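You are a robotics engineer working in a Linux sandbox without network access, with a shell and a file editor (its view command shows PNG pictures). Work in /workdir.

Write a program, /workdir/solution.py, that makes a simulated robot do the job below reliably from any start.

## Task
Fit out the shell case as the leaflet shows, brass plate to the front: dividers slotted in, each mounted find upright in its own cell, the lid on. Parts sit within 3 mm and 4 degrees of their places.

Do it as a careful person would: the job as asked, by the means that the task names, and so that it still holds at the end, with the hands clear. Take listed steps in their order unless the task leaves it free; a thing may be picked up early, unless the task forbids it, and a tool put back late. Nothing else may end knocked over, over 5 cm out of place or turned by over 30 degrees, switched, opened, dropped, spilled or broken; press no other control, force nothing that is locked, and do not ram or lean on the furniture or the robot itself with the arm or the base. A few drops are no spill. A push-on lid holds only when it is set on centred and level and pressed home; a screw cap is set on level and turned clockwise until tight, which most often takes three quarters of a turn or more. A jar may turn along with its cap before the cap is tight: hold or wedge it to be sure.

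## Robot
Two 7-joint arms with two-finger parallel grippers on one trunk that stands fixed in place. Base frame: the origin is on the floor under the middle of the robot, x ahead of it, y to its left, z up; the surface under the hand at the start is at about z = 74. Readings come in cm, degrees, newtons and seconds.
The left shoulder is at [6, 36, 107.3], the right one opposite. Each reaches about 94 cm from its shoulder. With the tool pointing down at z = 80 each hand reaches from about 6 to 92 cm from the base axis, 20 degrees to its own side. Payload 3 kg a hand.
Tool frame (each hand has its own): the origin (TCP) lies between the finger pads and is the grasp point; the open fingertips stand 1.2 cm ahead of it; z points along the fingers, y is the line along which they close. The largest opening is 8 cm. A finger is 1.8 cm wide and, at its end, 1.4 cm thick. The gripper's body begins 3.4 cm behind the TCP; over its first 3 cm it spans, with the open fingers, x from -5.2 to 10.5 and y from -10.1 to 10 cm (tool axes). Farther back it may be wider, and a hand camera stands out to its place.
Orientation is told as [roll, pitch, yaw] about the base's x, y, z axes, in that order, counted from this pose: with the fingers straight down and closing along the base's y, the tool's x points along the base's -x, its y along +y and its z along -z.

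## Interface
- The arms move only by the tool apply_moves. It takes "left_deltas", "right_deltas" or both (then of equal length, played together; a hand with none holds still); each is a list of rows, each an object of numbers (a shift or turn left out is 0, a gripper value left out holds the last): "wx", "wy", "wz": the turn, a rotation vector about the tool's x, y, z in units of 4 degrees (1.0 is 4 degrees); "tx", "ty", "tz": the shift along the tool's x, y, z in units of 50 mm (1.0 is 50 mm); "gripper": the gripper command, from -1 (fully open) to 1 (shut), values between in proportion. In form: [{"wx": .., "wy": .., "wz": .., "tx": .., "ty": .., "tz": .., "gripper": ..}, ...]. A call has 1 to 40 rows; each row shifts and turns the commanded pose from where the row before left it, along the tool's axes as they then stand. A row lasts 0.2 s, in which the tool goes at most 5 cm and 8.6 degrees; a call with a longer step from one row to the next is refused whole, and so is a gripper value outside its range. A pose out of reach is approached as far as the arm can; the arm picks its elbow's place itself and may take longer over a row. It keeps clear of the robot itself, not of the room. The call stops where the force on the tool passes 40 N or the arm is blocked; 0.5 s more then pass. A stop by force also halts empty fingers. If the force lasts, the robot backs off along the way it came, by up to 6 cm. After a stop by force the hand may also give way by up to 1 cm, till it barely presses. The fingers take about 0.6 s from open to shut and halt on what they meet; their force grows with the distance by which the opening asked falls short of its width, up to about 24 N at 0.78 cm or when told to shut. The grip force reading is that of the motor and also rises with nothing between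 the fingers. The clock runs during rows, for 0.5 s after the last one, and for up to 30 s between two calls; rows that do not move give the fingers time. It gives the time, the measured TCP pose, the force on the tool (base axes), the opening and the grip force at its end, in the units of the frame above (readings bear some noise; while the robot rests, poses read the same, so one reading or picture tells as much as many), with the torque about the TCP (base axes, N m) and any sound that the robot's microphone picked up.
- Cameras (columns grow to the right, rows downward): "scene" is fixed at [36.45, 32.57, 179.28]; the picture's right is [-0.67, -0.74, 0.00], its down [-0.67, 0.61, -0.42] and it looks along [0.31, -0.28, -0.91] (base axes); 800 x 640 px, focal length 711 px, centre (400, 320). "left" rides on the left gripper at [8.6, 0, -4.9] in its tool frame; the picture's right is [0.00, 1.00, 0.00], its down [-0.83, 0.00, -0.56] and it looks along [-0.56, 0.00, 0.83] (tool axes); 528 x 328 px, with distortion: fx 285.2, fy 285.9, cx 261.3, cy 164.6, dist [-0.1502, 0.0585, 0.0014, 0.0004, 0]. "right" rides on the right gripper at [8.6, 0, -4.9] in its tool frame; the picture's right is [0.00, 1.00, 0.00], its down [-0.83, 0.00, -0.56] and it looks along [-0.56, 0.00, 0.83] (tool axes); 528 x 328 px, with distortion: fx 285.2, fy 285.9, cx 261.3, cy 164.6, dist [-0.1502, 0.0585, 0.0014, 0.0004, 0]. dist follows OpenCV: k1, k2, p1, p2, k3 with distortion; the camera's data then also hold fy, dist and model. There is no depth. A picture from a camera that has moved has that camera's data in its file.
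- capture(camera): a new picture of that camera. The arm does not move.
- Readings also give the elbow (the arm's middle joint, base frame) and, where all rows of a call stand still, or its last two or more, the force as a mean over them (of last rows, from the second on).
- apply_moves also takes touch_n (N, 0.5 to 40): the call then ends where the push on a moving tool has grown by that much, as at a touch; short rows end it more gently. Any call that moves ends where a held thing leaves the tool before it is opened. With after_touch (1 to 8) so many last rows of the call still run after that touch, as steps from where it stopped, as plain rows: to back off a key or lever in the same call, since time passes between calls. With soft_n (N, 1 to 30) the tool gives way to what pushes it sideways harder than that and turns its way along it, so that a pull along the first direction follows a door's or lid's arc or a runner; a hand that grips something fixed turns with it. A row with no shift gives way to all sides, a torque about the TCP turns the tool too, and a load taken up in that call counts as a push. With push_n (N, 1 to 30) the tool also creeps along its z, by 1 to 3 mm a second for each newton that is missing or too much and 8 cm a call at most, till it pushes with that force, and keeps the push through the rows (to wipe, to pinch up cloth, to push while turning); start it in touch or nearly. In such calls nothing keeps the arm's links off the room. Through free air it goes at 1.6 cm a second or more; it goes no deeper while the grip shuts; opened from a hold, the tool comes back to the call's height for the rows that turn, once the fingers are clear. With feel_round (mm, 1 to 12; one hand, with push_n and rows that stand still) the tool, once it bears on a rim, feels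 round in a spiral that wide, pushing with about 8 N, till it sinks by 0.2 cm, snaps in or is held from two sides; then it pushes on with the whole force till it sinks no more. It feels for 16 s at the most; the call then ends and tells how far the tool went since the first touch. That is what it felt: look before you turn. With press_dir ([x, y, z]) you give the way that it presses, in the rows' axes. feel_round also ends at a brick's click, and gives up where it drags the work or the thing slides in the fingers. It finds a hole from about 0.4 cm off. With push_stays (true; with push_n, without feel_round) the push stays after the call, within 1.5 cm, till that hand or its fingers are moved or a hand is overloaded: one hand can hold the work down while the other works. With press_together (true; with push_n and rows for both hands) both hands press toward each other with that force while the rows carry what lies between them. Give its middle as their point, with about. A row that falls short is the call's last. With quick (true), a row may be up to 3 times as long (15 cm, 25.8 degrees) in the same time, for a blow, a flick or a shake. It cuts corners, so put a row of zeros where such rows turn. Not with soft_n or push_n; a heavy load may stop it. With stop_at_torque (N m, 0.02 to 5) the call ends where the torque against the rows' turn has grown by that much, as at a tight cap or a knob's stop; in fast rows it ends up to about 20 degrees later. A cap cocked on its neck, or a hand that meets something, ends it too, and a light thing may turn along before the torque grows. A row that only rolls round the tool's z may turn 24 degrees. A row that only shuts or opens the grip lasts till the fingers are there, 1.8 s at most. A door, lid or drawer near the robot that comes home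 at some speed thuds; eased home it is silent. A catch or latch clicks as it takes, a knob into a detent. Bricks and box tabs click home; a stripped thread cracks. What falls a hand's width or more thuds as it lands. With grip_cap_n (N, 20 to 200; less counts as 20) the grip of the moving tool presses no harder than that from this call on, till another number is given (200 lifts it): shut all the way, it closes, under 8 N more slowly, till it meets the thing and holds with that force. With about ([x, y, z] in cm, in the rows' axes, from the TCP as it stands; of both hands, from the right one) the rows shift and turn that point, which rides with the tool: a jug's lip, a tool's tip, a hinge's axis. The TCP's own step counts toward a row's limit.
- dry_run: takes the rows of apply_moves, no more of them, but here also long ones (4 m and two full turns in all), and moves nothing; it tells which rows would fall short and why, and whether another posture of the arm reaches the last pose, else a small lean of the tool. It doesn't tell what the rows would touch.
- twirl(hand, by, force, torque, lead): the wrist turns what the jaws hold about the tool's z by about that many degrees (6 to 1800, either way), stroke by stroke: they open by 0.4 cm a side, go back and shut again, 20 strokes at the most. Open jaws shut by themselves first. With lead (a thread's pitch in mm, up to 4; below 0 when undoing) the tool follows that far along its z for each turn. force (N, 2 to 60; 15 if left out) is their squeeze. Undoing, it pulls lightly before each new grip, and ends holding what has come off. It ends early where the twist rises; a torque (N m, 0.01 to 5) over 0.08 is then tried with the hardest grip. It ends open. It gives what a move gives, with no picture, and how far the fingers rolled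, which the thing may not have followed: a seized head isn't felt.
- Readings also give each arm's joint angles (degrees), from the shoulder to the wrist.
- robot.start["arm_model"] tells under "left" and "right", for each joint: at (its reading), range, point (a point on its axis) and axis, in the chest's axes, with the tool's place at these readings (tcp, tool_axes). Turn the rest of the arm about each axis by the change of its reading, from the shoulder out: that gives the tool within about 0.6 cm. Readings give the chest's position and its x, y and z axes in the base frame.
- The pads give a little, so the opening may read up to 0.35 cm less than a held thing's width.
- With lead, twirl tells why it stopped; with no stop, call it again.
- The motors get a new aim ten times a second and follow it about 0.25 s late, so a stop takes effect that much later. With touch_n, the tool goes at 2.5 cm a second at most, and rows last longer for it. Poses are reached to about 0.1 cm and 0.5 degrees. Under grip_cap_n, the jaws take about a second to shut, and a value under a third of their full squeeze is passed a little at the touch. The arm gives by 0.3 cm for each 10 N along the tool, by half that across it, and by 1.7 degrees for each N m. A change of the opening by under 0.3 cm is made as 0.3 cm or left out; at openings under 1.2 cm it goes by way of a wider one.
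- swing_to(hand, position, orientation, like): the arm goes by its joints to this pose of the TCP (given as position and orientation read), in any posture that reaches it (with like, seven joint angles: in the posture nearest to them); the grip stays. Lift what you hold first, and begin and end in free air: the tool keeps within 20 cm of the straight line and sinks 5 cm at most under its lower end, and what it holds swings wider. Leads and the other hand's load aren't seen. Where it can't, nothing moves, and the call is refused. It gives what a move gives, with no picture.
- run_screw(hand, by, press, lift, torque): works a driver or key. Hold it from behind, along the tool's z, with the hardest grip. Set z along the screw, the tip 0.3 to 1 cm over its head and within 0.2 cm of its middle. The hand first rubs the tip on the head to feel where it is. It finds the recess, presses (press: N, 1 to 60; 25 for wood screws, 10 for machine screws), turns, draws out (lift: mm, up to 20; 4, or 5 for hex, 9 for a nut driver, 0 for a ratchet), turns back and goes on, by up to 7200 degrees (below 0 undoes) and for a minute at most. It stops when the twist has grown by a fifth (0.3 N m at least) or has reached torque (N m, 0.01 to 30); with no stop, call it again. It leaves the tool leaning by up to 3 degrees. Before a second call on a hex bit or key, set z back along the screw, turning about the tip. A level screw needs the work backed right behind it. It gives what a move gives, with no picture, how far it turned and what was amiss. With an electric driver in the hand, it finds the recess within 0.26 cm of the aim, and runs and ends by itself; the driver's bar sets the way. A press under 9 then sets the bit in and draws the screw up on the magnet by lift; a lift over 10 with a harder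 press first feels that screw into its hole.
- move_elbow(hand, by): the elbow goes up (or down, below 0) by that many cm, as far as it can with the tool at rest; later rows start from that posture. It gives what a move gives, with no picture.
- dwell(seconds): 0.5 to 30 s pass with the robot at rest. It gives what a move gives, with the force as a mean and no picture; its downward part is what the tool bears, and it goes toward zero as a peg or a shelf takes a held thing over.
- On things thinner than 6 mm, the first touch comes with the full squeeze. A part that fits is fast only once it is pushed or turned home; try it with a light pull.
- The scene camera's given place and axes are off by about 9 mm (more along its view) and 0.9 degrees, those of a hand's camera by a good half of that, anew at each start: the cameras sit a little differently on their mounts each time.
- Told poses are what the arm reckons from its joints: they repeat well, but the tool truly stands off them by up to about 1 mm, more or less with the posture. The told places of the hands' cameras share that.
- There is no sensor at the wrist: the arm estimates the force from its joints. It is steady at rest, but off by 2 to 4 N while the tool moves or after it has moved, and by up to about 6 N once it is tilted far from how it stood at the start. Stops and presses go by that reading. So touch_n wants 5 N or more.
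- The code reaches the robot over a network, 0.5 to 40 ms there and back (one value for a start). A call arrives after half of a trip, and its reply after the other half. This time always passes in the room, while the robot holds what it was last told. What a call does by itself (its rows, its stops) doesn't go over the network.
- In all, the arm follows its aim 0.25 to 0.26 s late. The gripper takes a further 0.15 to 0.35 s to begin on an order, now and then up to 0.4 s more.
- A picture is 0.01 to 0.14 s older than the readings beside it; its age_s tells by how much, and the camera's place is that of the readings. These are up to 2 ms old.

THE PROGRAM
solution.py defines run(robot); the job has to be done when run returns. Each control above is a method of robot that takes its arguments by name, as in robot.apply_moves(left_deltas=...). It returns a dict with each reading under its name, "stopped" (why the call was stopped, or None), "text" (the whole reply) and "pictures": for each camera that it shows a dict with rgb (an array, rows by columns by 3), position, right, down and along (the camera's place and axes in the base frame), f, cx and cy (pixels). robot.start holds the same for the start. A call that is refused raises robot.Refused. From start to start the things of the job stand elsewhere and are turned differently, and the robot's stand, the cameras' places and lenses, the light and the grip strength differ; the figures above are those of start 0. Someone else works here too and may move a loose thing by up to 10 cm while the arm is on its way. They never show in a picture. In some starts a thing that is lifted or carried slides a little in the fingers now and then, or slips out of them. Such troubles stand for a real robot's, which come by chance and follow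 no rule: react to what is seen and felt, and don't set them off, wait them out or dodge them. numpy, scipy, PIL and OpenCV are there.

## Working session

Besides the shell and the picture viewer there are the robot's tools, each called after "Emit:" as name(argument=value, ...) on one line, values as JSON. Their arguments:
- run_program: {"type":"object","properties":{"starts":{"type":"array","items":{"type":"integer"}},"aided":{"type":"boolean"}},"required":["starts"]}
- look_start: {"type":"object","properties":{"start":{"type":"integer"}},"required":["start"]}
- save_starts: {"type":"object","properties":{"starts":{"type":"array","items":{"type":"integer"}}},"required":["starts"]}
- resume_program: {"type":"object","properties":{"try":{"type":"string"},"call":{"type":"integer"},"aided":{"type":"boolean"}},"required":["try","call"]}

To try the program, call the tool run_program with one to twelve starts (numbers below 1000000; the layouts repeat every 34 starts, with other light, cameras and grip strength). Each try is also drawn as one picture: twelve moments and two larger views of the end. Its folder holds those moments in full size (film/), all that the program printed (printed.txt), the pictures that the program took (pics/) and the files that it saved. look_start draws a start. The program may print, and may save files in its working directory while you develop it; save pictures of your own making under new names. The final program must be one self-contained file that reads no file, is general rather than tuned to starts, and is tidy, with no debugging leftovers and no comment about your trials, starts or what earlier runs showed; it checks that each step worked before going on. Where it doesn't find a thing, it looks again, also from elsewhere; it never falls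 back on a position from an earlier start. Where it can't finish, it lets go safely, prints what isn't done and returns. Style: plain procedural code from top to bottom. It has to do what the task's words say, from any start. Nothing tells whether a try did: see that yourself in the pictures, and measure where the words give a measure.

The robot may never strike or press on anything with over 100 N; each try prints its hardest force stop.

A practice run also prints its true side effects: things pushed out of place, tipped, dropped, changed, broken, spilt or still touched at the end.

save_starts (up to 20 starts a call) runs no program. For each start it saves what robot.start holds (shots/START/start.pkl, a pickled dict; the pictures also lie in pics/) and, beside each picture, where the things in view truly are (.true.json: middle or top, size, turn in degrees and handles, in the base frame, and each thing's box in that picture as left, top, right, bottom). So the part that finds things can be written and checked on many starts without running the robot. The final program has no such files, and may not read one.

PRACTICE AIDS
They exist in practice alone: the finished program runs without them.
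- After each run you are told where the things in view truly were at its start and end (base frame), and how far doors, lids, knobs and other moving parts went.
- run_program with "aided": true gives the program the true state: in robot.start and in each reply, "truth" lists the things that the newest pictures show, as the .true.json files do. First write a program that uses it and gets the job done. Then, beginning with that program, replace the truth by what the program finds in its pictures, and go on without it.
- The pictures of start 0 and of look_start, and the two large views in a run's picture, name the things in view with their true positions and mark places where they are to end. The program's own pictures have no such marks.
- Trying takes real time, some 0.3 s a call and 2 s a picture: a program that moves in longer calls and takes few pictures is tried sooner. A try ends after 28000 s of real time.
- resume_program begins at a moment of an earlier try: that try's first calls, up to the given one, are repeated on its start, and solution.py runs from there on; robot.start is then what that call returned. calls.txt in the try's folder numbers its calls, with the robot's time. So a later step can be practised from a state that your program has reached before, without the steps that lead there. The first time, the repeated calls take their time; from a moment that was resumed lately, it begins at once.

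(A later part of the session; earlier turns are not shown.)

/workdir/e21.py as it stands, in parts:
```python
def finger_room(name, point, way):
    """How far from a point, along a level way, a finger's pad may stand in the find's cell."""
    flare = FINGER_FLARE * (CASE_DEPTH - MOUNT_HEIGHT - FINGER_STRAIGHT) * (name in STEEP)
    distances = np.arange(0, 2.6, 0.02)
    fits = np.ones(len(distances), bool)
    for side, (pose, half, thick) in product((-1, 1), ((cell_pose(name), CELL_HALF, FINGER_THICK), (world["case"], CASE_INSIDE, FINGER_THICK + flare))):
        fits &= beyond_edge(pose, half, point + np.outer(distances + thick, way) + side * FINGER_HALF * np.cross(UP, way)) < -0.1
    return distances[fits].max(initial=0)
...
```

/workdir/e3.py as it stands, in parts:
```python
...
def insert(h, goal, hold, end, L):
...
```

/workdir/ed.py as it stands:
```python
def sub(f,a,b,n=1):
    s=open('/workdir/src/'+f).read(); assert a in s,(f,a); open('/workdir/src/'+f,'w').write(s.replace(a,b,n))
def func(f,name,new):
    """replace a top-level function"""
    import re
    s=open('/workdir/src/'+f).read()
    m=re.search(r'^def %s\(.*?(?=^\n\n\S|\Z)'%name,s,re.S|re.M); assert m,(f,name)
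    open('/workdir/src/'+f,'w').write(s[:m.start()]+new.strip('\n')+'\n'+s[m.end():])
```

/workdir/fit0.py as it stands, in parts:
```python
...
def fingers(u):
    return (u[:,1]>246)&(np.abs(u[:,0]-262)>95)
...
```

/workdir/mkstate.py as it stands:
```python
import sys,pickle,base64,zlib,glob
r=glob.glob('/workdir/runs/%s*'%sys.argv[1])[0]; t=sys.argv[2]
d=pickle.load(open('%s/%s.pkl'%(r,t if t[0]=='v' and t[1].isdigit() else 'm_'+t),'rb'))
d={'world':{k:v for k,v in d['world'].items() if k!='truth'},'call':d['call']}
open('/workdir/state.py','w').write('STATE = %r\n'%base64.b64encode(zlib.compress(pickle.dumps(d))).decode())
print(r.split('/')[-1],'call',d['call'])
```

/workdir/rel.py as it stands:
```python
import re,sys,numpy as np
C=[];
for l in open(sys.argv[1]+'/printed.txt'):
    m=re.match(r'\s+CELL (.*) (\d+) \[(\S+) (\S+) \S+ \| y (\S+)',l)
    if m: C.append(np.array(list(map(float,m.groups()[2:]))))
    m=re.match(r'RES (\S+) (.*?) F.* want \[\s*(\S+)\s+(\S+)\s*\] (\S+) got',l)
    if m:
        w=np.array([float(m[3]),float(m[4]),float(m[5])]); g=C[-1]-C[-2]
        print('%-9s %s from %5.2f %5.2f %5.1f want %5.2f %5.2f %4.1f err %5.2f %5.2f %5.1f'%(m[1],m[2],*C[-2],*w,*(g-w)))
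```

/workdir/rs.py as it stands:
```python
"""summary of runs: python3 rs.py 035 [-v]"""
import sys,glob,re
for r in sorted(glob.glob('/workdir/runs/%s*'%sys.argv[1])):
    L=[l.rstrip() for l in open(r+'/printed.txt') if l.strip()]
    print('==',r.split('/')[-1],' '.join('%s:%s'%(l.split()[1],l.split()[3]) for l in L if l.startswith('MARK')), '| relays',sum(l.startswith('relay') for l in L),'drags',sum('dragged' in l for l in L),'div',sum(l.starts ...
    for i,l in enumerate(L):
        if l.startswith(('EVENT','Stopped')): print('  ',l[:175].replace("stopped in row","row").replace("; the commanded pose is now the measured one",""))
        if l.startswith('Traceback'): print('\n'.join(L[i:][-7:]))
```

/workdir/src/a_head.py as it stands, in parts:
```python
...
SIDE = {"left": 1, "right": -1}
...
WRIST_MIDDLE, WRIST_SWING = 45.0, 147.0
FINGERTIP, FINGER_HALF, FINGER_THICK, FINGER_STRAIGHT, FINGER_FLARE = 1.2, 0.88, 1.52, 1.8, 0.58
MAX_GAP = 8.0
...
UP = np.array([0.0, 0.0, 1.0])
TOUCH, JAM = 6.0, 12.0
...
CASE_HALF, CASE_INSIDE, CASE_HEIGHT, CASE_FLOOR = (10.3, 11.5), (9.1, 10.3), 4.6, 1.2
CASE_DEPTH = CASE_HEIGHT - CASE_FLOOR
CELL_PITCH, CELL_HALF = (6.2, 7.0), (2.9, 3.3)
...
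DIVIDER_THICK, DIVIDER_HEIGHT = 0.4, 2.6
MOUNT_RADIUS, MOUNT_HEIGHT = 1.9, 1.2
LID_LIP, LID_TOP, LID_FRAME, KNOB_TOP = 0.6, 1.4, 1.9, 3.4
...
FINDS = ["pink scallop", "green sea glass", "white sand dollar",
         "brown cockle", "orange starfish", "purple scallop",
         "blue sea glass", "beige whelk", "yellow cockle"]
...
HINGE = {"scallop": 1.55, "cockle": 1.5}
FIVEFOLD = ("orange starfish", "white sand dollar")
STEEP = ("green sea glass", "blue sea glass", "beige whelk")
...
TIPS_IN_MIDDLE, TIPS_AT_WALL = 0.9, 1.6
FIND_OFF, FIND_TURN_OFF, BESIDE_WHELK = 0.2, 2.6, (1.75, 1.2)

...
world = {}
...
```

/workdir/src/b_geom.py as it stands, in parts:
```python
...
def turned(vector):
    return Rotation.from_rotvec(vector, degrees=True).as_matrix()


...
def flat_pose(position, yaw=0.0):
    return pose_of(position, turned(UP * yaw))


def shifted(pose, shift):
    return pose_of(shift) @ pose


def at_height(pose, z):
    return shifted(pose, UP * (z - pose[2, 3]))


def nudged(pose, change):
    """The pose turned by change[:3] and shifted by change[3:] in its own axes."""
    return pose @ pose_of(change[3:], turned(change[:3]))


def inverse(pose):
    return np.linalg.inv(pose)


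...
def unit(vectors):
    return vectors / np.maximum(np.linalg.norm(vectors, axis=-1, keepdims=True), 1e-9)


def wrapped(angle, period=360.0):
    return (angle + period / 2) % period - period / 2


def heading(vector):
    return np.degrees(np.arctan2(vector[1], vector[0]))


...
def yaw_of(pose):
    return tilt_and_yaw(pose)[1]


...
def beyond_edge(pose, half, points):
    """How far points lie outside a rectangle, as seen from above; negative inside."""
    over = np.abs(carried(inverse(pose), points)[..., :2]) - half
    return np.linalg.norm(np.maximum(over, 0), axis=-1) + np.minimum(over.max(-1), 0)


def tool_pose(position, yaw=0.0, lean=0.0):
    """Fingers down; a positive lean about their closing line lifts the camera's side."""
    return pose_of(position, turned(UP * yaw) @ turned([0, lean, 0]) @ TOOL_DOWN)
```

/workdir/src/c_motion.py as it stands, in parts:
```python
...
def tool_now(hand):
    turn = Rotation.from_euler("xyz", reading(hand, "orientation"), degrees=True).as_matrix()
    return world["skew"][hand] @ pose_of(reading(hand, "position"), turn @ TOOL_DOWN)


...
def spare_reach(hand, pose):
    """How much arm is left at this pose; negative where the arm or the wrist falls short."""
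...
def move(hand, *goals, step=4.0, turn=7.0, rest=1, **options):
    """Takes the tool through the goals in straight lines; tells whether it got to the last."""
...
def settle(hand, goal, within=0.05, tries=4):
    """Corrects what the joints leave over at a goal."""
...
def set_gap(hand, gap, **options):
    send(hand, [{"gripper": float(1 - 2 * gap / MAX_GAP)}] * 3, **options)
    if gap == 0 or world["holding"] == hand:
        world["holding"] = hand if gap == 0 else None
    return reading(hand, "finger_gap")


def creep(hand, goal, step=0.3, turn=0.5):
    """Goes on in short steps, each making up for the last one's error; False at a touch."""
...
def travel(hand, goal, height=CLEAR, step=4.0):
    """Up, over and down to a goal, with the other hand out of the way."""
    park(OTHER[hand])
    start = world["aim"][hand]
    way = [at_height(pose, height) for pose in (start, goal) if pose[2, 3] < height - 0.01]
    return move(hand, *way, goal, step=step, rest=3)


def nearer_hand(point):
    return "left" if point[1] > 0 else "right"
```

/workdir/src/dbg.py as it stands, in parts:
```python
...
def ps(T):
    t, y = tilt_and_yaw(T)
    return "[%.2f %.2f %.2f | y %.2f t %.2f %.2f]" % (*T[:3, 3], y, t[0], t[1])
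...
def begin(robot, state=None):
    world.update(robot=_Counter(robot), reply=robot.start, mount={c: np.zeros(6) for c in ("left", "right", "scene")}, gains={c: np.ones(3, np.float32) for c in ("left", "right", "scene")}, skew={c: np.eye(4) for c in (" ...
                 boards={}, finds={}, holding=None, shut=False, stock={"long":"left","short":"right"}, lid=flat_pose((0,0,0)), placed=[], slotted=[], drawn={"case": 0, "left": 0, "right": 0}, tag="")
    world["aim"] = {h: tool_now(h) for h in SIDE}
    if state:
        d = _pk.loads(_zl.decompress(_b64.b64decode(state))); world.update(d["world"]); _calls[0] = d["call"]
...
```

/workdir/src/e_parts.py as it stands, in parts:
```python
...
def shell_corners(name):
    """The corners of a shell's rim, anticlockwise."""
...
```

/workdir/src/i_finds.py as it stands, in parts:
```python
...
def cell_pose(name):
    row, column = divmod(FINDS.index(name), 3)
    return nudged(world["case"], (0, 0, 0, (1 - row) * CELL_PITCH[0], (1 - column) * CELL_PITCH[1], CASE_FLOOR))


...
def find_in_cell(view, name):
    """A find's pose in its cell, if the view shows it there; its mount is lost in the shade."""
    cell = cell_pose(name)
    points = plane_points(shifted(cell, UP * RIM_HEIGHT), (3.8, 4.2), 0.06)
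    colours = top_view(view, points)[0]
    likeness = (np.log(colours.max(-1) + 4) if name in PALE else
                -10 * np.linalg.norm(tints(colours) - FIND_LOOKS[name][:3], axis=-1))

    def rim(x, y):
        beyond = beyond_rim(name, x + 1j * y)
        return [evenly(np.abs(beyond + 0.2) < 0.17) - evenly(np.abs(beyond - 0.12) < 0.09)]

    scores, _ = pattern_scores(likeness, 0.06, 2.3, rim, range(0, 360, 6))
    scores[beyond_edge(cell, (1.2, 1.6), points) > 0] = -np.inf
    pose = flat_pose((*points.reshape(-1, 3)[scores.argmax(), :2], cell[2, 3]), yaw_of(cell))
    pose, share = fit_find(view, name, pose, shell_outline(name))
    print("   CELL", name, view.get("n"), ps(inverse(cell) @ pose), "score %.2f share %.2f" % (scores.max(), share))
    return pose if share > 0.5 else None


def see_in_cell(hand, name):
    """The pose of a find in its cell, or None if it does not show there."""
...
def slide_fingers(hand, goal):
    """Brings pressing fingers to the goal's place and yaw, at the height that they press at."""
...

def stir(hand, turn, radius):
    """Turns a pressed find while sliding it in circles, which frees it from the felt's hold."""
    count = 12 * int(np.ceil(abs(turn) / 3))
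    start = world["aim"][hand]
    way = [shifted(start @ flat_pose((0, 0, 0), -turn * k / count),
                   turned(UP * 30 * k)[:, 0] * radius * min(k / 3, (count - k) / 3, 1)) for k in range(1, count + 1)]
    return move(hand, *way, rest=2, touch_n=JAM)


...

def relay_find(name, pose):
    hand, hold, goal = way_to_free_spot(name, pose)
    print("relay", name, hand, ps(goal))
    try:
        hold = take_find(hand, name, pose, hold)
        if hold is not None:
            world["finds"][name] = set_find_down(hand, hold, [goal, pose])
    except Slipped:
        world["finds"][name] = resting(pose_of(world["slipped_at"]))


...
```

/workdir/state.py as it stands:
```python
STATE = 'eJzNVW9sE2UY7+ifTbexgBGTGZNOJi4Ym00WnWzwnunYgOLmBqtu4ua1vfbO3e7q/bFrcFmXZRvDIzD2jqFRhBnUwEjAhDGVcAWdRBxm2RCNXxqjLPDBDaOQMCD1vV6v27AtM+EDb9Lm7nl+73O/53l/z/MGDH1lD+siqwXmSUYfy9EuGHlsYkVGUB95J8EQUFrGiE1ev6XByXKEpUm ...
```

```bash
cd /workdir && ls runs | tail -30; python3 rel.py runs/040*; echo; python3 rel.py runs/039*;  python3 rel.py runs/038* | tail -40; cat dragstat.py | head -30
```

```text
021_start0
022_start0
023_start0
024_start0
025_start0
026_start0
027_start0
028_start0
029_start0
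030_start0
031_start0
032_start0
033_start0
034_start0
035_start1
035_start16
035_start2
035_start30
036_start12
036_start3
036_start4
036_start5
036_start6
036_start7
036_start8
036_start9
037_start9
038_start9
039_start9
040_start9
green_s   k -48 b 1.60 f 1.68 sh 0.03 tips 1.08   from -0.18  0.07  -0.4 want  0.40 -0.07  0.0 err -0.14 -0.15  -1.1
green_s   k  28 b 1.40 f 1.64 sh 0.07 tips 1.08   from  0.08 -0.15  -1.5 want -0.08  0.37  0.0 err -0.06 -0.15  -1.3
green_s   k  24 b 1.57 f 1.52 sh 0.04 tips 1.07   from -0.06  0.07  -2.9 want  0.06 -0.29  0.0 err  0.09 -0.16  -1.1
green_s   k -36 b 1.52 f 1.18 sh 0.10 tips 1.08   from  0.09 -0.38  -4.0 want  0.07  0.53  0.0 err  0.06 -0.14   4.5
green_s   k  28 b 1.13 f 1.62 sh 0.06 tips 1.05   from  0.22  0.01   0.6 want -0.38 -0.17  0.0 err  0.01  0.07   0.6
green_s   a 124 spare 0.14 gap 3.12 tips 1.06   from -0.15 -0.09   1.1 want  0.00  0.00  4.0 err  0.05 -0.03  -4.3
green_s   a 124 spare 0.12 gap 3.12 tips 1.09   from -0.10 -0.12   0.8 want  0.00  0.00 -4.0 err -0.01  0.02   3.5
green_s   a 128 spare 0.12 gap 3.04 tips 1.10   from -0.11 -0.10   0.3 want  0.00  0.00 -4.0 err -0.03  0.04   3.7
green_s   a 124 spare 0.16 gap 3.12 tips 1.10   from -0.14 -0.06  -0.0 want  0.00  0.00  4.0 err  0.04  0.03  -3.5
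blue_se   k -52 b 1.01 f 1.62 sh 0.00 tips 1.16   from -0.04 -0.09   0.9 want -0.03  0.30  0.0 err  0.08 -0.21   0.9
blue_se   k  48 b 1.49 f 1.16 sh 0.01 tips 1.10   from  0.01  0.00   1.8 want -0.23 -0.00  0.0 err  0.10 -0.03   0.7
blue_se   k  48 b 1.11 f 1.58 sh 0.03 tips 1.10 J from -0.12 -0.03   2.5 want  0.34  0.03  0.0 err -0.32  0.00  -0.1
blue_se   k -20 b 1.00 f 1.56 sh 0.00 tips 1.10   from -0.10 -0.00   2.5 want  0.10  0.22  0.0 err  0.11  0.05   1.6
blue_se   k -32 b 1.42 f 1.34 sh 0.03 tips 1.12   from  0.11  0.27   4.0 want -0.11 -0.49  0.0 err -0.13  0.15   1.8
blue_se   a  44 spare 0.31 gap 2.49 tips 1.08   from -0.13 -0.07   5.9 want  0.00  0.00  4.0 err  0.09 -0.14  -3.4
blue_se   a  44 spare 0.41 gap 2.49 tips 1.12 J from -0.04 -0.21   6.5 want  0.00  0.00 -4.0 err -0.04  0.15   5.0
blue_se   a  40 spare 0.31 gap 2.43 tips 1.12   from -0.08 -0.06   7.5 want  0.00  0.00 -4.0 err  0.03  0.03   3.3
blue_se   a  40 spare 0.26 gap 2.43 tips 1.11   from -0.05 -0.03   6.8 want  0.00  0.00  4.0 err  0.07 -0.07  -3.2
beige_w   k -28 b 0.90 f 1.04 sh 0.00 tips 1.13   from -0.10 -0.08  -0.2 want  0.31  0.15  0.0 err  0.03 -0.09   1.6
beige_w   k  -8 b 0.95 f 0.82 sh 0.17 tips 1.12   from  0.24 -0.02   1.4 want -0.45 -0.05  0.0 err -0.03  0.04  -1.6
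beige_w   k   4 b 1.64 f 1.44 sh 0.11 tips 1.11   from -0.24 -0.03  -0.2 want  0.17  0.24  0.0 err -0.16 -0.15   1.5
beige_w   k  24 b 1.33 f 1.78 sh 0.00 tips 1.10   from -0.23  0.06   1.3 want  0.01 -0.06  0.0 err -0.02  0.09  -2.0
beige_w   k  12 b 0.80 f 1.04 sh 0.13 tips 1.11   from -0.24  0.09  -0.7 want  0.46 -0.09  0.0 err  0.05 -0.10   2.7
beige_w   a  48 spare 0.13 gap 2.77 tips 1.10   from  0.27 -0.10   2.0 want  0.00  0.00  4.0 err  0.01 -0.04  -3.4
beige_w   a  48 spare 0.13 gap 2.77 tips 1.12   from  0.28 -0.14   2.6 want  0.00  0.00 -4.0 err -0.04 -0.02   3.2
beige_w   a  48 spare 0.15 gap 2.77 tips 1.11   from  0.24 -0.16   1.8 want  0.00  0.00 -4.0 err  0.01  0.00   4.1
beige_w   a  48 spare 0.15 gap 2.77 tips 1.11   from  0.25 -0.16   1.9 want  0.00  0.00  4.0 err -0.04  0.06  -3.3
brown_c   k   0 b 0.84 f 1.42 sh 0.00 tips 1.86 J from -0.12 -0.07   0.1 want -0.03  0.23  0.0 err -0.03  0.01  -2.8
brown_c   k   0 b 0.58 f 1.30 sh 0.00 tips 1.95   from -0.18  0.17  -2.6 want  0.33 -0.33  0.0 err  0.14 -0.13  -1.0
brown_c   k   0 b 0.88 f 1.48 sh 0.00 tips 1.76   from  0.29 -0.29  -3.6 want -0.08  0.37  0.0 err -0.03  0.25  -1.3
brown_c   a  90 spare 0.48 gap 1.60 tips 2.03   from  0.18  0.33  -4.9 want  0.00  0.00  4.0 err  0.37  0.13  -3.6
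brown_c   a  90 spare 0.36 gap 1.60 tips 2.06   from  0.55  0.46  -4.5 want  0.00  0.00 -4.0 err -0.10  0.13   2.6
brown_c   a  90 spare 0.20 gap 1.60 tips 2.04   from  0.45  0.59  -5.9 want  0.00  0.00 -4.0 err  0.19  0.19   4.2
brown_c   a  90 spare 0.02 gap 1.60 tips 2.06   from  0.64  0.78  -5.6 want  0.00  0.00  4.0 err  0.05  0.04  -3.5
purple_   k   0 b 0.87 f 1.32 sh 0.00 tips 1.91   from  0.04  0.04  -1.1 want -0.04  0.18  0.0 err -0.04  0.06   0.4
purple_   k   0 b 0.77 f 1.38 sh 0.00 tips 1.99   from -0.04  0.28  -0.8 want  0.04 -0.50  0.0 err -0.03 -0.14  -0.7
purple_   k   0 b 0.71 f 1.38 sh 0.00 tips 1.98   from -0.03 -0.36  -1.4 want  0.19  0.51  0.0 err  0.06  0.11  -0.1
purple_   a  90 spare 0.58 gap 1.60 tips 2.01   from  0.22  0.26  -1.5 want  0.00  0.00  4.0 err  0.55 -0.08   2.5
purple_   a  90 spare 0.62 gap 1.60 tips 1.98   from  0.77  0.18   5.0 want  0.00  0.00 -4.0 err  0.24 -0.14   5.9
purple_   a  90 spare 0.74 gap 1.60 tips 2.01   from  1.01  0.04   6.9 want  0.00  0.00 -4.0 err -0.01 -0.06   4.0
purple_   a  90 spare 0.76 gap 1.60 tips 2.00   from  1.00 -0.02   6.9 want  0.00  0.00  4.0 err -0.02  0.00  -0.9

behind    green_s s 0.55 tips 1.69 from -0.18  0.08  -0.2 want  0.38 -0.08  0.0 err -0.15 -0.03  -0.1
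behind    green_s s 0.75 tips 1.64 from  0.05 -0.03  -0.3 want -0.05  0.23  0.0 err -0.01 -0.09  -0.2
behind    green_s s 0.75 tips 1.67 from -0.01  0.11  -0.4 want  0.01 -0.31  0.0 err -0.03  0.15   0.3
behind    green_s s 0.65 tips 1.63 from -0.03 -0.05  -0.1 want  0.17  0.20  0.0 err -0.16 -0.17  -0.1
sx        green_s s 0.80 tips 1.62 from -0.02 -0.02  -0.2 want  0.01  0.01  4.0 err -0.12  0.04  -5.7
sx        green_s s 0.80 tips 1.65 from -0.13  0.03  -1.9 want  0.01  0.01 -4.0 err -0.12 -0.02  -3.9
sx        green_s s 0.80 tips 1.66 from -0.24  0.02  -9.8 want  0.01  0.01 -4.0 err -0.02  0.04  -2.7
sx        green_s s 0.80 tips 1.65 from -0.25  0.07 -16.6 want  0.01  0.01  4.0 err -0.09  0.03  -6.2
behind    white_s s 0.70 tips 1.66 from  0.07 -0.05  -2.5 want -0.27  0.05  0.0 err -0.12  0.04   2.0
behind    white_s s 0.60 tips 1.68 from -0.32  0.04  -0.5 want  0.52 -0.04  0.0 err  0.03  0.01  -1.0
behind    white_s s 0.25 tips 1.79 from  0.23  0.01  -1.5 want -0.23  0.19  0.0 err -0.09  0.02   1.0
behind    white_s s 0.75 tips 1.69 from -0.09  0.22  -0.5 want  0.09 -0.42  0.0 err  0.02 -0.04  -0.5
sx        white_s s 0.80 tips 1.62 from  0.02 -0.24  -1.0 want  0.01  0.01  4.0 err  0.01 -0.06  -3.0
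sx        white_s s 0.80 tips 1.62 from  0.04 -0.29  -0.0 want  0.01  0.01 -4.0 err -0.08 -0.05   2.5
sx        white_s s 0.80 tips 1.63 from -0.03 -0.33  -1.5 want  0.01  0.01 -4.0 err -0.09 -0.05   1.5
sx        white_s s 0.80 tips 1.63 from -0.11 -0.37  -4.0 want  0.01  0.01  4.0 err -0.09 -0.03  -1.0
behind    brown_c s 0.50 tips 1.90 from -0.10 -0.06  -0.1 want  0.29  0.13  0.0 err -0.02  0.04   0.2
behind    brown_c s 0.50 tips 2.12 from  0.17  0.11   0.2 want -0.37 -0.11  0.0 err -0.16 -0.02   0.4
behind    brown_c s 0.60 tips 1.81 from -0.36 -0.02   0.5 want  0.56  0.02  0.0 err  0.01  0.02  -0.3
behind    brown_c s 0.30 tips 2.17 from  0.21  0.02   0.2 want -0.21  0.18  0.0 err  0.23 -0.18   0.9
sx        brown_c s 0.80 tips 1.94 from  0.23  0.02   1.1 want  0.01  0.01  4.0 err -0.27  0.11  -1.2
sx        brown_c s 0.80 tips 1.97 from -0.03  0.14   3.9 want  0.01  0.01 -4.0 err -0.33  0.05   0.7
sx        brown_c s 0.80 tips 1.95 from -0.35  0.20   0.6 want  0.01  0.01 -4.0 err -0.26  0.09   0.7
sx        brown_c s 0.65 tips 2.04 from -0.60  0.30  -2.7 want  0.01  0.01  4.0 err -0.28  0.05  -1.8
behind    orange_ s 0.75 tips 1.79 from -0.12 -0.12  -0.5 want  0.26 -0.02  0.0 err  0.06 -0.05   0.4
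behind    orange_ s 0.75 tips 1.81 from  0.20 -0.19  -0.0 want -0.01  0.26  0.0 err -0.08  0.17  -0.8
behind    orange_ s 0.40 tips 1.96 from  0.11  0.24  -0.8 want -0.32 -0.24  0.0 err -0.19 -0.14   1.0
behind    orange_ s 0.35 tips 2.04 from -0.40 -0.14   0.1 want  0.60  0.14  0.0 err -0.08 -0.13   1.2
sx        orange_ s 0.80 tips 1.81 from  0.12 -0.13   1.4 want  0.01  0.01  4.0 err -0.03 -0.01  -1.8
sx        orange_ s 0.80 tips 1.78 from  0.10 -0.13   3.5 want  0.01  0.01 -4.0 err -0.00 -0.08   2.0
sx        orange_ s 0.80 tips 1.77 from  0.11 -0.20   1.5 want  0.01  0.01 -4.0 err -0.14 -0.01   1.9
sx        orange_ s 0.80 tips 1.77 from -0.02 -0.20  -0.6 want  0.01  0.01  4.0 err -0.01  0.08  -0.6
behind    blue_se s 0.75 tips 1.72 from -0.03 -0.10   0.9 want -0.11  0.25  0.0 err  0.03 -0.18   0.0
behind    blue_se s 0.50 tips 1.70 from -0.11 -0.03   0.9 want  0.25 -0.11  0.0 err -0.22  0.09   0.2
behind    blue_se s 0.55 tips 1.68 from -0.08 -0.05   1.1 want  0.26  0.11  0.0 err -0.21 -0.08  -0.4
behind    blue_se s 0.75 tips 1.68 from -0.03 -0.02   0.7 want -0.17  0.02  0.0 err -0.29  0.14   0.1
sx        blue_se s 0.75 tips 1.69 from -0.49  0.14   0.8 want  0.01  0.01  4.0 err  0.01  0.03  -5.2
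sx        blue_se s 0.75 tips 1.71 from -0.47  0.18  -0.4 want  0.01  0.01 -4.0 err  0.26 -0.04   4.5
sx        blue_se s 0.80 tips 1.66 from -0.20  0.15   0.1 want  0.01  0.01 -4.0 err -0.07  0.05  -1.7
sx        blue_se s 0.80 tips 1.70 from -0.26  0.21  -5.7 want  0.01  0.01  4.0 err -0.16  0.06  -4.1
whelk     beige_w s 0.00 tips 1.11 from -0.10 -0.12  -0.5 want -0.04 -0.02  0.0 err  0.05 -0.06  -0.7
whelk     beige_w s 0.00 tips 1.16 from -0.09 -0.20  -1.2 want -0.05  0.34  0.0 err  0.03 -0.22  -0.5
whelk     beige_w s 0.00 tips 1.10 from -0.11 -0.08  -1.7 want  0.25 -0.06  0.0 err -0.19  0.09   0.5
whelk     beige_w s 0.00 tips 1.11 from -0.05 -0.05  -1.2 want  0.24  0.12  0.0 err -0.24 -0.10  -0.3
whelk     beige_w s 0.00 tips 1.13 from -0.05 -0.03  -1.5 want -0.15  0.03  0.0 err  0.14  0.00  -0.2
straddle  s 0.80 tips 1.95 from  0.05  0.02  -4.0 want  0.15 -0.02  0.0 err -0.22  0.06  -0.1
straddle  s 0.80 tips 1.98 from -0.02  0.06  -4.1 want  0.02  0.14  0.0 err -0.03 -0.02  -0.2
straddle  s 0.80 tips 1.98 from -0.03  0.18  -4.3 want  0.03 -0.38  0.0 err  0.00 -0.09  -0.3
straddle  s 0.80 tips 1.97 from  0.00 -0.29  -4.6 want  0.14  0.43  0.0 err -0.11 -0.14  -0.5
straddle  s 0.80 tips 1.91 from  0.03  0.00  -5.1 want -0.18 -0.14  0.0 err -0.17 -0.07   1.0
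straddle  s 0.80 tips 1.90 from -0.32 -0.21  -4.1 want  0.18  0.36  0.0 err -0.08  0.21   2.0
straddle  s 0.80 tips 1.90 from -0.22  0.36  -2.1 want  0.36 -0.51  0.0 err -0.20  0.00  -3.1
straddle  s 0.80 tips 1.88 from -0.06 -0.15  -5.3 want -0.14  0.15  0.0 err -0.18  0.19  -3.5
behind    s 0.25 tips 1.99 from -0.38  0.19  -8.8 want  0.58 -0.19  0.0 err  0.06 -0.03  -0.8
behind    s 0.25 tips 2.12 from  0.26 -0.03  -9.6 want -0.26  0.23  0.0 err -0.10  0.04   0.6
behind    s 0.70 tips 1.99 from -0.10  0.24  -9.0 want  0.09 -0.44  0.0 err -0.12 -0.10   0.0
behind    s 0.70 tips 1.98 from -0.13 -0.30  -9.0 want  0.27  0.44  0.0 err -0.08  0.04   0.3
behind    s 0.70 tips 2.02 from  0.06  0.18  -8.7 want -0.20 -0.32  0.0 err -0.13  0.01   0.1
behind    s 0.70 tips 1.98 from -0.27 -0.13  -8.6 want  0.13  0.27  0.0 err  0.01  0.08  -0.6
behind    s 0.60 tips 2.01 from -0.13  0.22  -9.1 want  0.27 -0.36  0.0 err -0.16 -0.02   0.4
behind    s 0.60 tips 1.96 from -0.02 -0.16  -8.7 want -0.18  0.16  0.0 err -0.14  0.14  -0.9
centre    s 0.00 tips 2.14 from -0.34  0.14  -9.7 want  0.54 -0.14  0.0 err -0.46  0.12   0.7
centre    s 0.00 tips 2.12 from -0.26  0.12  -8.9 want  0.26  0.08  0.0 err -0.24 -0.04   0.6
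centre    s 0.00 tips 2.10 from -0.24  0.16  -8.4 want  0.24 -0.36  0.0 err -0.18  0.31  -0.6
centre    s 0.00 tips 2.12 from -0.18  0.11  -9.0 want  0.32  0.03  0.0 err -0.31 -0.02  -0.0
straddle  s 1.10 tips 1.91 from -0.17  0.12  -9.0 want  0.03 -0.26  0.0 err -0.03 -0.18  -0.0
straddle  s 1.10 tips 1.86 from -0.17 -0.32  -9.0 want  0.03  0.46  0.0 err -0.06  0.06  -0.9
straddle  s 1.10 tips 1.76 from -0.20  0.20  -9.9 want  0.34 -0.34  0.0 err  0.00 -0.01   1.1
straddle  s 0.95 tips 1.81 from  0.14 -0.15  -8.8 want -0.33  0.15  0.0 err -0.11  0.07   0.3
straddle  s 0.90 tips 1.84 from -0.30  0.07  -8.6 want  0.50 -0.07  0.0 err -0.09  0.04  -0.5
straddle  s 1.10 tips 1.74 from  0.11  0.04  -9.1 want -0.11  0.16  0.0 err -0.16  0.15  -1.1
sy        s 0.90 tips 1.95 from -0.16  0.35 -10.2 want  0.01  0.01  4.0 err  0.07  0.08  -0.7
sy        s 0.90 tips 2.00 from -0.08  0.44  -6.9 want  0.01  0.01 -4.0 err  0.06 -0.13   5.7
sy        s 0.90 tips 2.01 from -0.01  0.32  -5.1 want  0.01  0.01  4.0 err  0.02 -0.04  -0.3
sx        s 0.90 tips 1.86 from  0.02  0.29  -1.4 want  0.01  0.01 -4.0 err -0.15  0.11   3.8
sx        s 0.90 tips 1.86 from -0.12  0.41  -1.6 want  0.01  0.01  4.0 err -0.10  0.06   0.3
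sx        s 0.90 tips 1.80 from -0.21  0.48   2.7 want  0.01  0.01 -4.0 err -0.23  0.17   4.2
import re,glob,sys
for r in sorted(sum([glob.glob('/workdir/runs/%s*'%a) for a in sys.argv[1:]],[])):
    L=[l for l in open(r+'/printed.txt') if l.strip()]
    last=None;out=[];pend=None;force=set()
    for l in L:
        m=re.match(r'\s+CELL (.*) (\d+) \[(\S+) (\S+) \S+ \| y (\S+)',l)
        if m:
            cur=(m[1],int(m[2]),float(m[3]),float(m[4]),float(m[5]))
            if pend: out.append('%-17s v%d %s: %5.2f %5.2f %5.1f -> %5.2f %5.2f %5.1f'%(cur[0],cur[1],pend,*last[2:],*cur[2:])); pend=None
            last=cur
        m=re.match(r'\s+dragged (\w)\w+ tips (\S+) (\[.*\])(.*)',l)
        if m: pend='%s %s %s'%(m[1],m[2],'STOP' if m[4].strip() else '')
    print('==',r.split('/')[-1]); print('\n'.join(out))
```

```bash
cd /workdir && cat > /tmp/e.py <<'EOF'
import sys; sys.path.insert(0,'/workdir')
from ed import *
s=open('/workdir/src/i_finds.py').read()
a=s.index('def stir(hand'); b=s.index('def relay_find(')
new='''def finger_room(name, point, way, shut):
    """How far from a point, along a level way, the fingers' near side may stand in the find's cell."""
    half, thick = (FINGER_THICK + 0.05, 2 * FINGER_HALF) if shut else (FINGER_HALF, FINGER_THICK)
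    flare = FINGER_FLARE * (name in STEEP and not shut)
    distances = np.arange(0, 2.6, 0.02)
    fits = np.ones(len(distances), bool)
    for side, (pose, inside, far) in product((-1, 1), ((cell_pose(name), CELL_HALF, thick),
                                                       (world["case"], CASE_INSIDE, thick + flare))):
        corners = point + np.outer(distances + far, way) + side * half * np.cross(UP, way)
        fits &= beyond_edge(pose, inside, corners) < -0.12
    return distances[fits].max(initial=0)


def finger_place(name, pose, way, shut):
    """How far from a find's middle, along a level way, a finger bears well: on a flank, or beside a steep shell."""
    way = way @ pose[:3, :3]
    if name in STEEP and not shut:
        return (shell_corners(name) @ way).max() + 0.12 + 0.08 * ("whelk" in name)
    return 0.7 + 0.3 * way[0] * (name.split()[-1] in HINGE)


def press_on_find(name, pose, middle, yaw, gap):
    """Presses the fingertips on a find, their middle and yaw told in its axes; gives the hand and whether they bear."""
    holds = [tool_pose((*middle[:2], CASE_DEPTH + FINGERTIP + 0.3), yaw + turn) for turn in (0, 180)]
    hand, hold = max(product(SIDE, holds), key=lambda way: spare_reach(way[0], pose @ way[1]))
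    travel(hand, shifted(pose @ hold, UP))
    set_gap(hand, gap)
    move(hand, pose @ hold, step=0.3, touch_n=TOUCH)
    settle(hand, pose @ hold)
    floor = pose[2, 3] + FINGERTIP
    if creep(hand, at_height(pose @ hold, floor + SHELL_TOP), 0.5):
        move(hand, at_height(world["aim"][hand], floor + MOUNT_HEIGHT - 0.5), step=0.1, touch_n=TOUCH)
    tips = tool_now(hand)[2, 3] - floor
    print("   press", hand, "middle", np.array(middle[:2]), "yaw %.0f gap %.2f tips %.2f" % (yaw, gap, tips))
    if tips > (MOUNT_HEIGHT + 0.3 if "whelk" in name else SHELL_TOP):
        return hand, False
    move(hand, shifted(world["aim"][hand], -0.3 * UP), step=0.15)
    return hand, True


def push_find(name, pose, extra, shut):
    """Slides a find to its cell's middle and a little farther, with shut fingers or the trailing one of the open."""
    shift = (cell_pose(name) - pose)[:3, 3]
    shift += extra * unit(shift)
    ways = []
    for angle in range(-60, 61, 4):
        way = turned(UP * angle) @ unit(shift)
        wanted = finger_place(name, pose, -way, shut)
        behind = min(wanted, finger_room(name, pose[:3, 3], -way, shut))
        ahead = finger_room(name, pose[:3, 3] + shift, way, shut)
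        short = wanted - behind + (not shut) * max(0, finger_place(name, pose, way, shut) + 0.1 - ahead)
        ways.append((np.cos(np.radians(angle)) - 2 * short, way @ pose[:3, :3], behind, ahead))
    _, way, behind, ahead = max(ways, key=lambda each: each[0])
    if shut:
        hand, bears = press_on_find(name, pose, -(behind + FINGER_HALF) * way, heading(way), 0.1)
    else:
        hand, bears = press_on_find(name, pose, way * (ahead - behind) / 2, heading(way) + 90, max(ahead + behind, 0.1))
    if bears:
        slide_fingers(hand, shifted(tool_now(hand), shift))
    return hand


def twist_find(name, pose, turn, shut):
    """Turns a find under the fingertips, which stir or sway meanwhile to free it from the felt's hold."""
    sway = (0.4, 0.4) if shut else (0, 0.3)
    middle = np.zeros(2)
    if "whelk" in name:
        sway, middle = (0.12, 0.12), np.multiply(BESIDE_WHELK, (np.sign((inverse(pose) @ cell_pose(name))[0, 3]), 1))
    hand, bears = press_on_find(name, pose, middle, 0, 0.1 if shut else 1.8)
    if bears:
        count = 12 * int(np.ceil(abs(turn) / (3 if shut else 2)))
        aim, pressed = (inverse(pose) @ each for each in (world["aim"][hand], tool_now(hand)))
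        way = [pose @ flat_pose(turned(UP * 30 * k)[:, 0] * (*sway, 0) * min(k / 3, (count - k) / 3, 1), turn * k / count) @ aim
               for k in range(1, count + 1)]
        if move(hand, *way, rest=2, touch_n=JAM):
            slide_fingers(hand, nudged(pose, (0, 0, turn, 0, 0, 0)) @ pressed)
    return hand


def find_error(name, pose):
    """The shift and the turn that would take a find to its place."""
    turn = yaw_of(inverse(pose) @ cell_pose(name))
    return (cell_pose(name) - pose)[:3, 3], wrapped(turn, 72 if name in FIVEFOLD else 360)


def true_up_find(hand, name):
    """Pushes and twists a find in its cell till it sits right; False if it is not in its cell.

    What a find lags behind the fingers is added the next time; if it hardly follows, the fingers bear another way.
    """
    shut, lag = {"push": "whelk" not in name, "twist": name in STEEP}, {"push": 0.0, "twist": 0.0}
    pose = see_in_cell(hand, name)
    for attempt in range(14):
        if pose is None:
            return False
        shift, turn = find_error(name, pose)
        distance = np.linalg.norm(shift)
        most_off, most_turn = FIND_OFF + np.multiply(FIND_OFF_LATER, min(attempt / 6, 1))
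        if distance < most_off and abs(turn) < most_turn:
            return True
        step = "twist" if abs(turn) >= most_turn and distance < 0.35 else "push"
        if step == "twist":
            hand = twist_find(name, pose, np.clip(turn + np.sign(turn) * lag[step], -30, 30), shut[step])
        else:
            hand = push_find(name, pose, lag[step], shut[step])
        move(hand, shifted(world["aim"][hand], 0.8 * UP), step=0.15)
        pose = see_in_cell(hand, name)
        if pose is not None:
            shift_left, turn_left = find_error(name, pose)
            left, wanted = (turn_left * np.sign(turn), abs(turn)) if step == "twist" else (shift_left @ unit(shift), distance)
            print("RES", name, step, "shut" if shut[step] else "open", "lag %.2f wanted %.2f left %.2f" % (lag[step], wanted, left), ps(inverse(cell_pose(name)) @ pose), world["reply"]["stopped"] or "")
            if left > 0.7 * wanted and lag[step] > 0 and "whelk" not in name:
                shut[step], lag[step] = not shut[step], 0.0
            else:
                lag[step] = np.clip(lag[step] + left, *LAGS[step])
    print(f"The {name} may sit a little off its place.")
    return pose is not None


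'''
open('/workdir/src/i_finds.py','w').write(s[:a]+new+s[b:])
sub('i_finds.py','''    return pose if share > 0.5 else None


def see_in_cell''','''    return flat_pose((*pose[:2, 3], cell[2, 3]), yaw_of(pose)) if share > 0.5 else None


def see_in_cell''')
sub('a_head.py','FINGERTIP, FINGER_HALF, FINGER_THICK, FINGER_STRAIGHT, FINGER_FLARE = 1.2, 0.88, 1.52, 1.8, 0.58','FINGERTIP, FINGER_HALF, FINGER_THICK, FINGER_FLARE = 1.2, 0.88, 1.52, 0.3')
sub('a_head.py','MOUNT_RADIUS, MOUNT_HEIGHT = 1.9, 1.2','MOUNT_RADIUS, MOUNT_HEIGHT, SHELL_TOP = 1.9, 1.2, 2.4')
sub('a_head.py','FIND_OFF, FIND_TURN_OFF, BESIDE_WHELK = 0.2, 2.6, (1.75, 1.2)','''FIND_OFF, FIND_OFF_LATER, BESIDE_WHELK = (0.2, 2.7), (0.05, 0.6), (1.75, 1.2)
LAGS = {"push": (-0.1, 0.35), "twist": (-1.0, 8.0)}''')
EOF
python3 /tmp/e.py
cat > e22.py <<'EOF'
def run(robot):
  try:
    begin(robot, STATE)
    k=0
    real=cell_pose
    for name in FINDS:
      hand=nearer_hand(cell_pose(name)[:3,3])
      k+=1
      a=np.radians([180,0,90,270,45,225,135,315,20,200,110][k%11])
      for off in ((0,0,(5,-5)[k%2],0.36*np.cos(a),0.36*np.sin(a),0),(0,0,0,0,0,0)):
        print("RES ---",name,np.array(off))
        globals()["find_error"]=lambda n,p,off=off:((nudged(real(n),off)-p)[:3,3],wrapped(yaw_of(inverse(p)@nudged(real(n),off)),72 if n in FIVEFOLD else 360))
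        true_up_find(hand,name)
  except Exception:
    import traceback; traceback.print_exc(file=__import__("sys").stdout)
  print("\n"*2500)
EOF
python3 - <<'EOF'
import sys; sys.path.insert(0,'/workdir')
from ed import *
sub('i_finds.py','''def push_find(name, pose, extra, shut):
    """Slides a find to its cell's middle and a little farther, with shut fingers or the trailing one of the open."""
    shift = (cell_pose(name) - pose)[:3, 3]
    shift += extra * unit(shift)
''','''def push_find(name, pose, shift, shut):
    """Slides a find from behind, with the shut fingers or with the trailing one of the open fingers."""
''')
sub('i_finds.py','push_find(name, pose, lag[step], shut[step])','push_find(name, pose, shift + lag[step] * unit(shift), shut[step])')
EOF
python3 mkstate.py 039_start9 placed && ./mk.sh state.py e22.py; python3 rs.py 036; python3 rs.py 035
```

```text
039_start9 call 593
== 036_start12 end:56 | relays 0 drags 0 div 0 gauges 0 lid 0
   Stopped: the case cannot be made out. Not fitted: a long divider, a long divider, a short divider, a short divider, the pink scallop, the green sea glass, the white sand dolla
== 036_start3 looked:32 tidied:59 drawn:95 slotted:321 placed:659 checked:734 shut:765 end:802 | relays 2 drags 9 div 4 gauges 4 lid 1
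== 036_start4 looked:32 tidied:81 drawn:118 slotted:375 placed:744 checked:786 shut:818 end:840 | relays 4 drags 5 div 4 gauges 5 lid 1
   EVENT call 190 t=348 left [55.32 7.58 80.73 | y -90.50 t 0.20 0.20] gap 0.38 row 8 (left hand): the force on the tool passed its limit at 40 N (the readings are fro
   EVENT call 835 t=1312 right [50.46 -23.60 75.29 | y 0.20 t 0.10 0.30] gap 6.97 row 15 (right hand): the force on the tool passed its limit at 40 N (the readings are
== 036_start5 looked:32 tidied:48 drawn:85 slotted:312 placed:633 checked:663 slip1:680 end:820 | relays 2 drags 1 div 4 gauges 4 lid 6
   EVENT call 677 t=1017 left [64.74 31.45 80.93 | y 47.50 t 0.42 0.16] gap 0.0 row 7 (left hand): the held thing left the tool; the commanded pose is now the measured
   EVENT slip 1 view 98 [64.74 31.45 80.93] glazed case lid [64.6, 31.5, 76.5] y0 t0; brown cockle [64.9, 11.5, 76.3] y0 t0
   Stopped: the lid is not on. Not fitted: the lid.
== 036_start6 looked:32 tidied:44 drawn:81 slotted:311 end:398 | relays 7 drags 0 div 4 gauges 4 lid 0
   Stopped: the pink scallop is not in its cell. Not fitted: the pink scallop, the green sea glass, the white sand dollar, the brown cockle, the orange starfish, the purple scall
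== 036_start7 looked:32 tidied:32 drawn:67 slotted:364 placed:940 checked:1000 shut:1032 end:1067 | relays 1 drags 17 div 4 gauges 6 lid 1
== 036_start8 looked:32 tidied:64 drawn:100 slotted:330 end:420 | relays 8 drags 0 div 4 gauges 4 lid 0
   Stopped: the pink scallop is not in its cell. Not fitted: the pink scallop, the green sea glass, the white sand dollar, the brown cockle, the orange starfish, the purple scall
== 036_start9 looked:32 tidied:48 drawn:95 slotted:325 end:540 | relays 1 drags 10 div 4 gauges 4 lid 0
   Stopped: the pink scallop does not sit right in its cell. Not fitted: the pink scallop, the green sea glass, the white sand dollar, the brown cockle, the orange starfish, the 
== 035_start1 looked:32 tidied:48 drawn:85 slotted:415 placed:819 checked:849 shut:893 end:928 | relays 3 drags 4 div 4 gauges 7 lid 1
   EVENT call 863 t=1296 left [65.25 32.94 81.17 | y 51.60 t 0.08 -0.06] gap 0.0 row 8 (left hand): the held thing left the tool; the commanded pose is now the measure
== 035_start16 looked:32 tidied:80 drawn:128 end:365 | relays 3 drags 0 div 4 gauges 4 lid 0
   EVENT call 141 t=275 left [75.57 27.08 85.07 | y 58.20 t -0.02 -0.22] gap 0.0 row 5 (left hand): the held thing left the tool; the commanded pose is now the measure
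   EVENT call 352 t=542 right [83.61 -25.26 84.11 | y 89.60 t -0.10 -0.20] gap 0.0 row 6 (right hand): the held thing left the tool; the commanded pose is now the meas
   Stopped: a short divider is out of reach. Not fitted: a short divider, the pink scallop, the green sea glass, the white sand dollar, the brown cockle, the orange starfish, the
== 035_start2 looked:32 tidied:32 drawn:67 slotted:296 placed:699 checked:800 shut:827 end:862 | relays 1 drags 12 div 4 gauges 4 lid 1
== 035_start30 looked:32 tidied:65 drawn:102 slotted:392 placed:722 checked:740 shut:770 end:794 | relays 3 drags 1 div 4 gauges 6 lid 1
```

Emit:
resume_program(try="039_start9", call=593, aided=true)

```text
start 9: the program ran to its end; ended at 2877 s after 1168 calls; force stops 0; side effects: none; picture: runs/041_start9/film.png
truly, at the start (base frame, cm): long divider middle [81.7, 27.1, 76.1], turned -93.0 degrees; short divider middle [82.6, -28.5, 76.1], turned -90.0 degrees; long divider middle [86.5, 26.8, 76.1], turned -93.0 degrees; short divider middle [87.4, -28.5, 76.1], turned -90.0 degrees; mounted pink scallop middle [64.9, -37.3, 75.8], turned 24.0 degrees; mounted green sea glass middle [54.6, -21.9, 75.3], turned -104.0 degrees; mounted white sand dollar middle [75.8, -28.5, 75.7], turned -90.0 degrees; mounted brown cockle middle [58.5, -35.3, 75.9], turned -80.0 degrees; mounted orange starfish middle [75.1, -18.7, 75.8], turned -54.0 degrees; mounted purple scallop middle [60.8, -28.5, 75.8], turned -44.0 degrees; mounted blue sea glass middle [74.9, -37.8, 75.6], turned -169.0 degrees; mounted beige whelk middle [66.7, -20.6, 76.1], turned -6.0 degrees; mounted yellow cockle middle [68.3, -28.5, 75.9], turned -113.0 degrees; glazed case lid middle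 [65.3, 27.9, 76.5], turned 178.0 degrees; shell case middle [73.8, -0.5, 76.3], turned -90.0 degrees; mounted shell board middle [72.8, -28.5, 74.8], turned -90.0 degrees
truly, at the end (base frame, cm): long divider middle [67.9, 0.0, 76.5], turned -89.0 degrees; short divider middle [64.8, 3.4, 76.5], turned 1.0 degrees; long divider middle [61.7, -0.1, 76.5], turned -89.0 degrees; short divider middle [64.9, -3.6, 76.5], turned 1.0 degrees; mounted pink scallop middle [70.9, 7.2, 76.2], turned -91.0 degrees; mounted green sea glass middle [71.1, 0.1, 76.0], turned -89.0 degrees; mounted white sand dollar middle [71.2, -7.1, 76.1], turned -90.0 degrees; mounted brown cockle middle [64.7, 6.9, 76.3], turned -89.0 degrees; mounted orange starfish middle [65.0, -0.1, 76.2], turned -20.0 degrees; mounted purple scallop middle [65.0, -7.0, 76.2], turned -87.0 degrees; mounted blue sea glass middle [58.5, 7.0, 76.0], turned -91.0 degrees; mounted beige whelk middle [58.3, 4.8, 78.4], turned -90.0 degrees; mounted yellow cockle middle [58.6, -7.1, 76.3], turned -90.0 degrees; glazed case lid middle [63.0, 28.0, 76.5], turned 178.0 degrees; shell case middle [64.8, 0.0, 76.3], turned -89.0 degrees; mounted shell board middle [70.1, -28.5, 74.8], turned -90.0 degrees
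```

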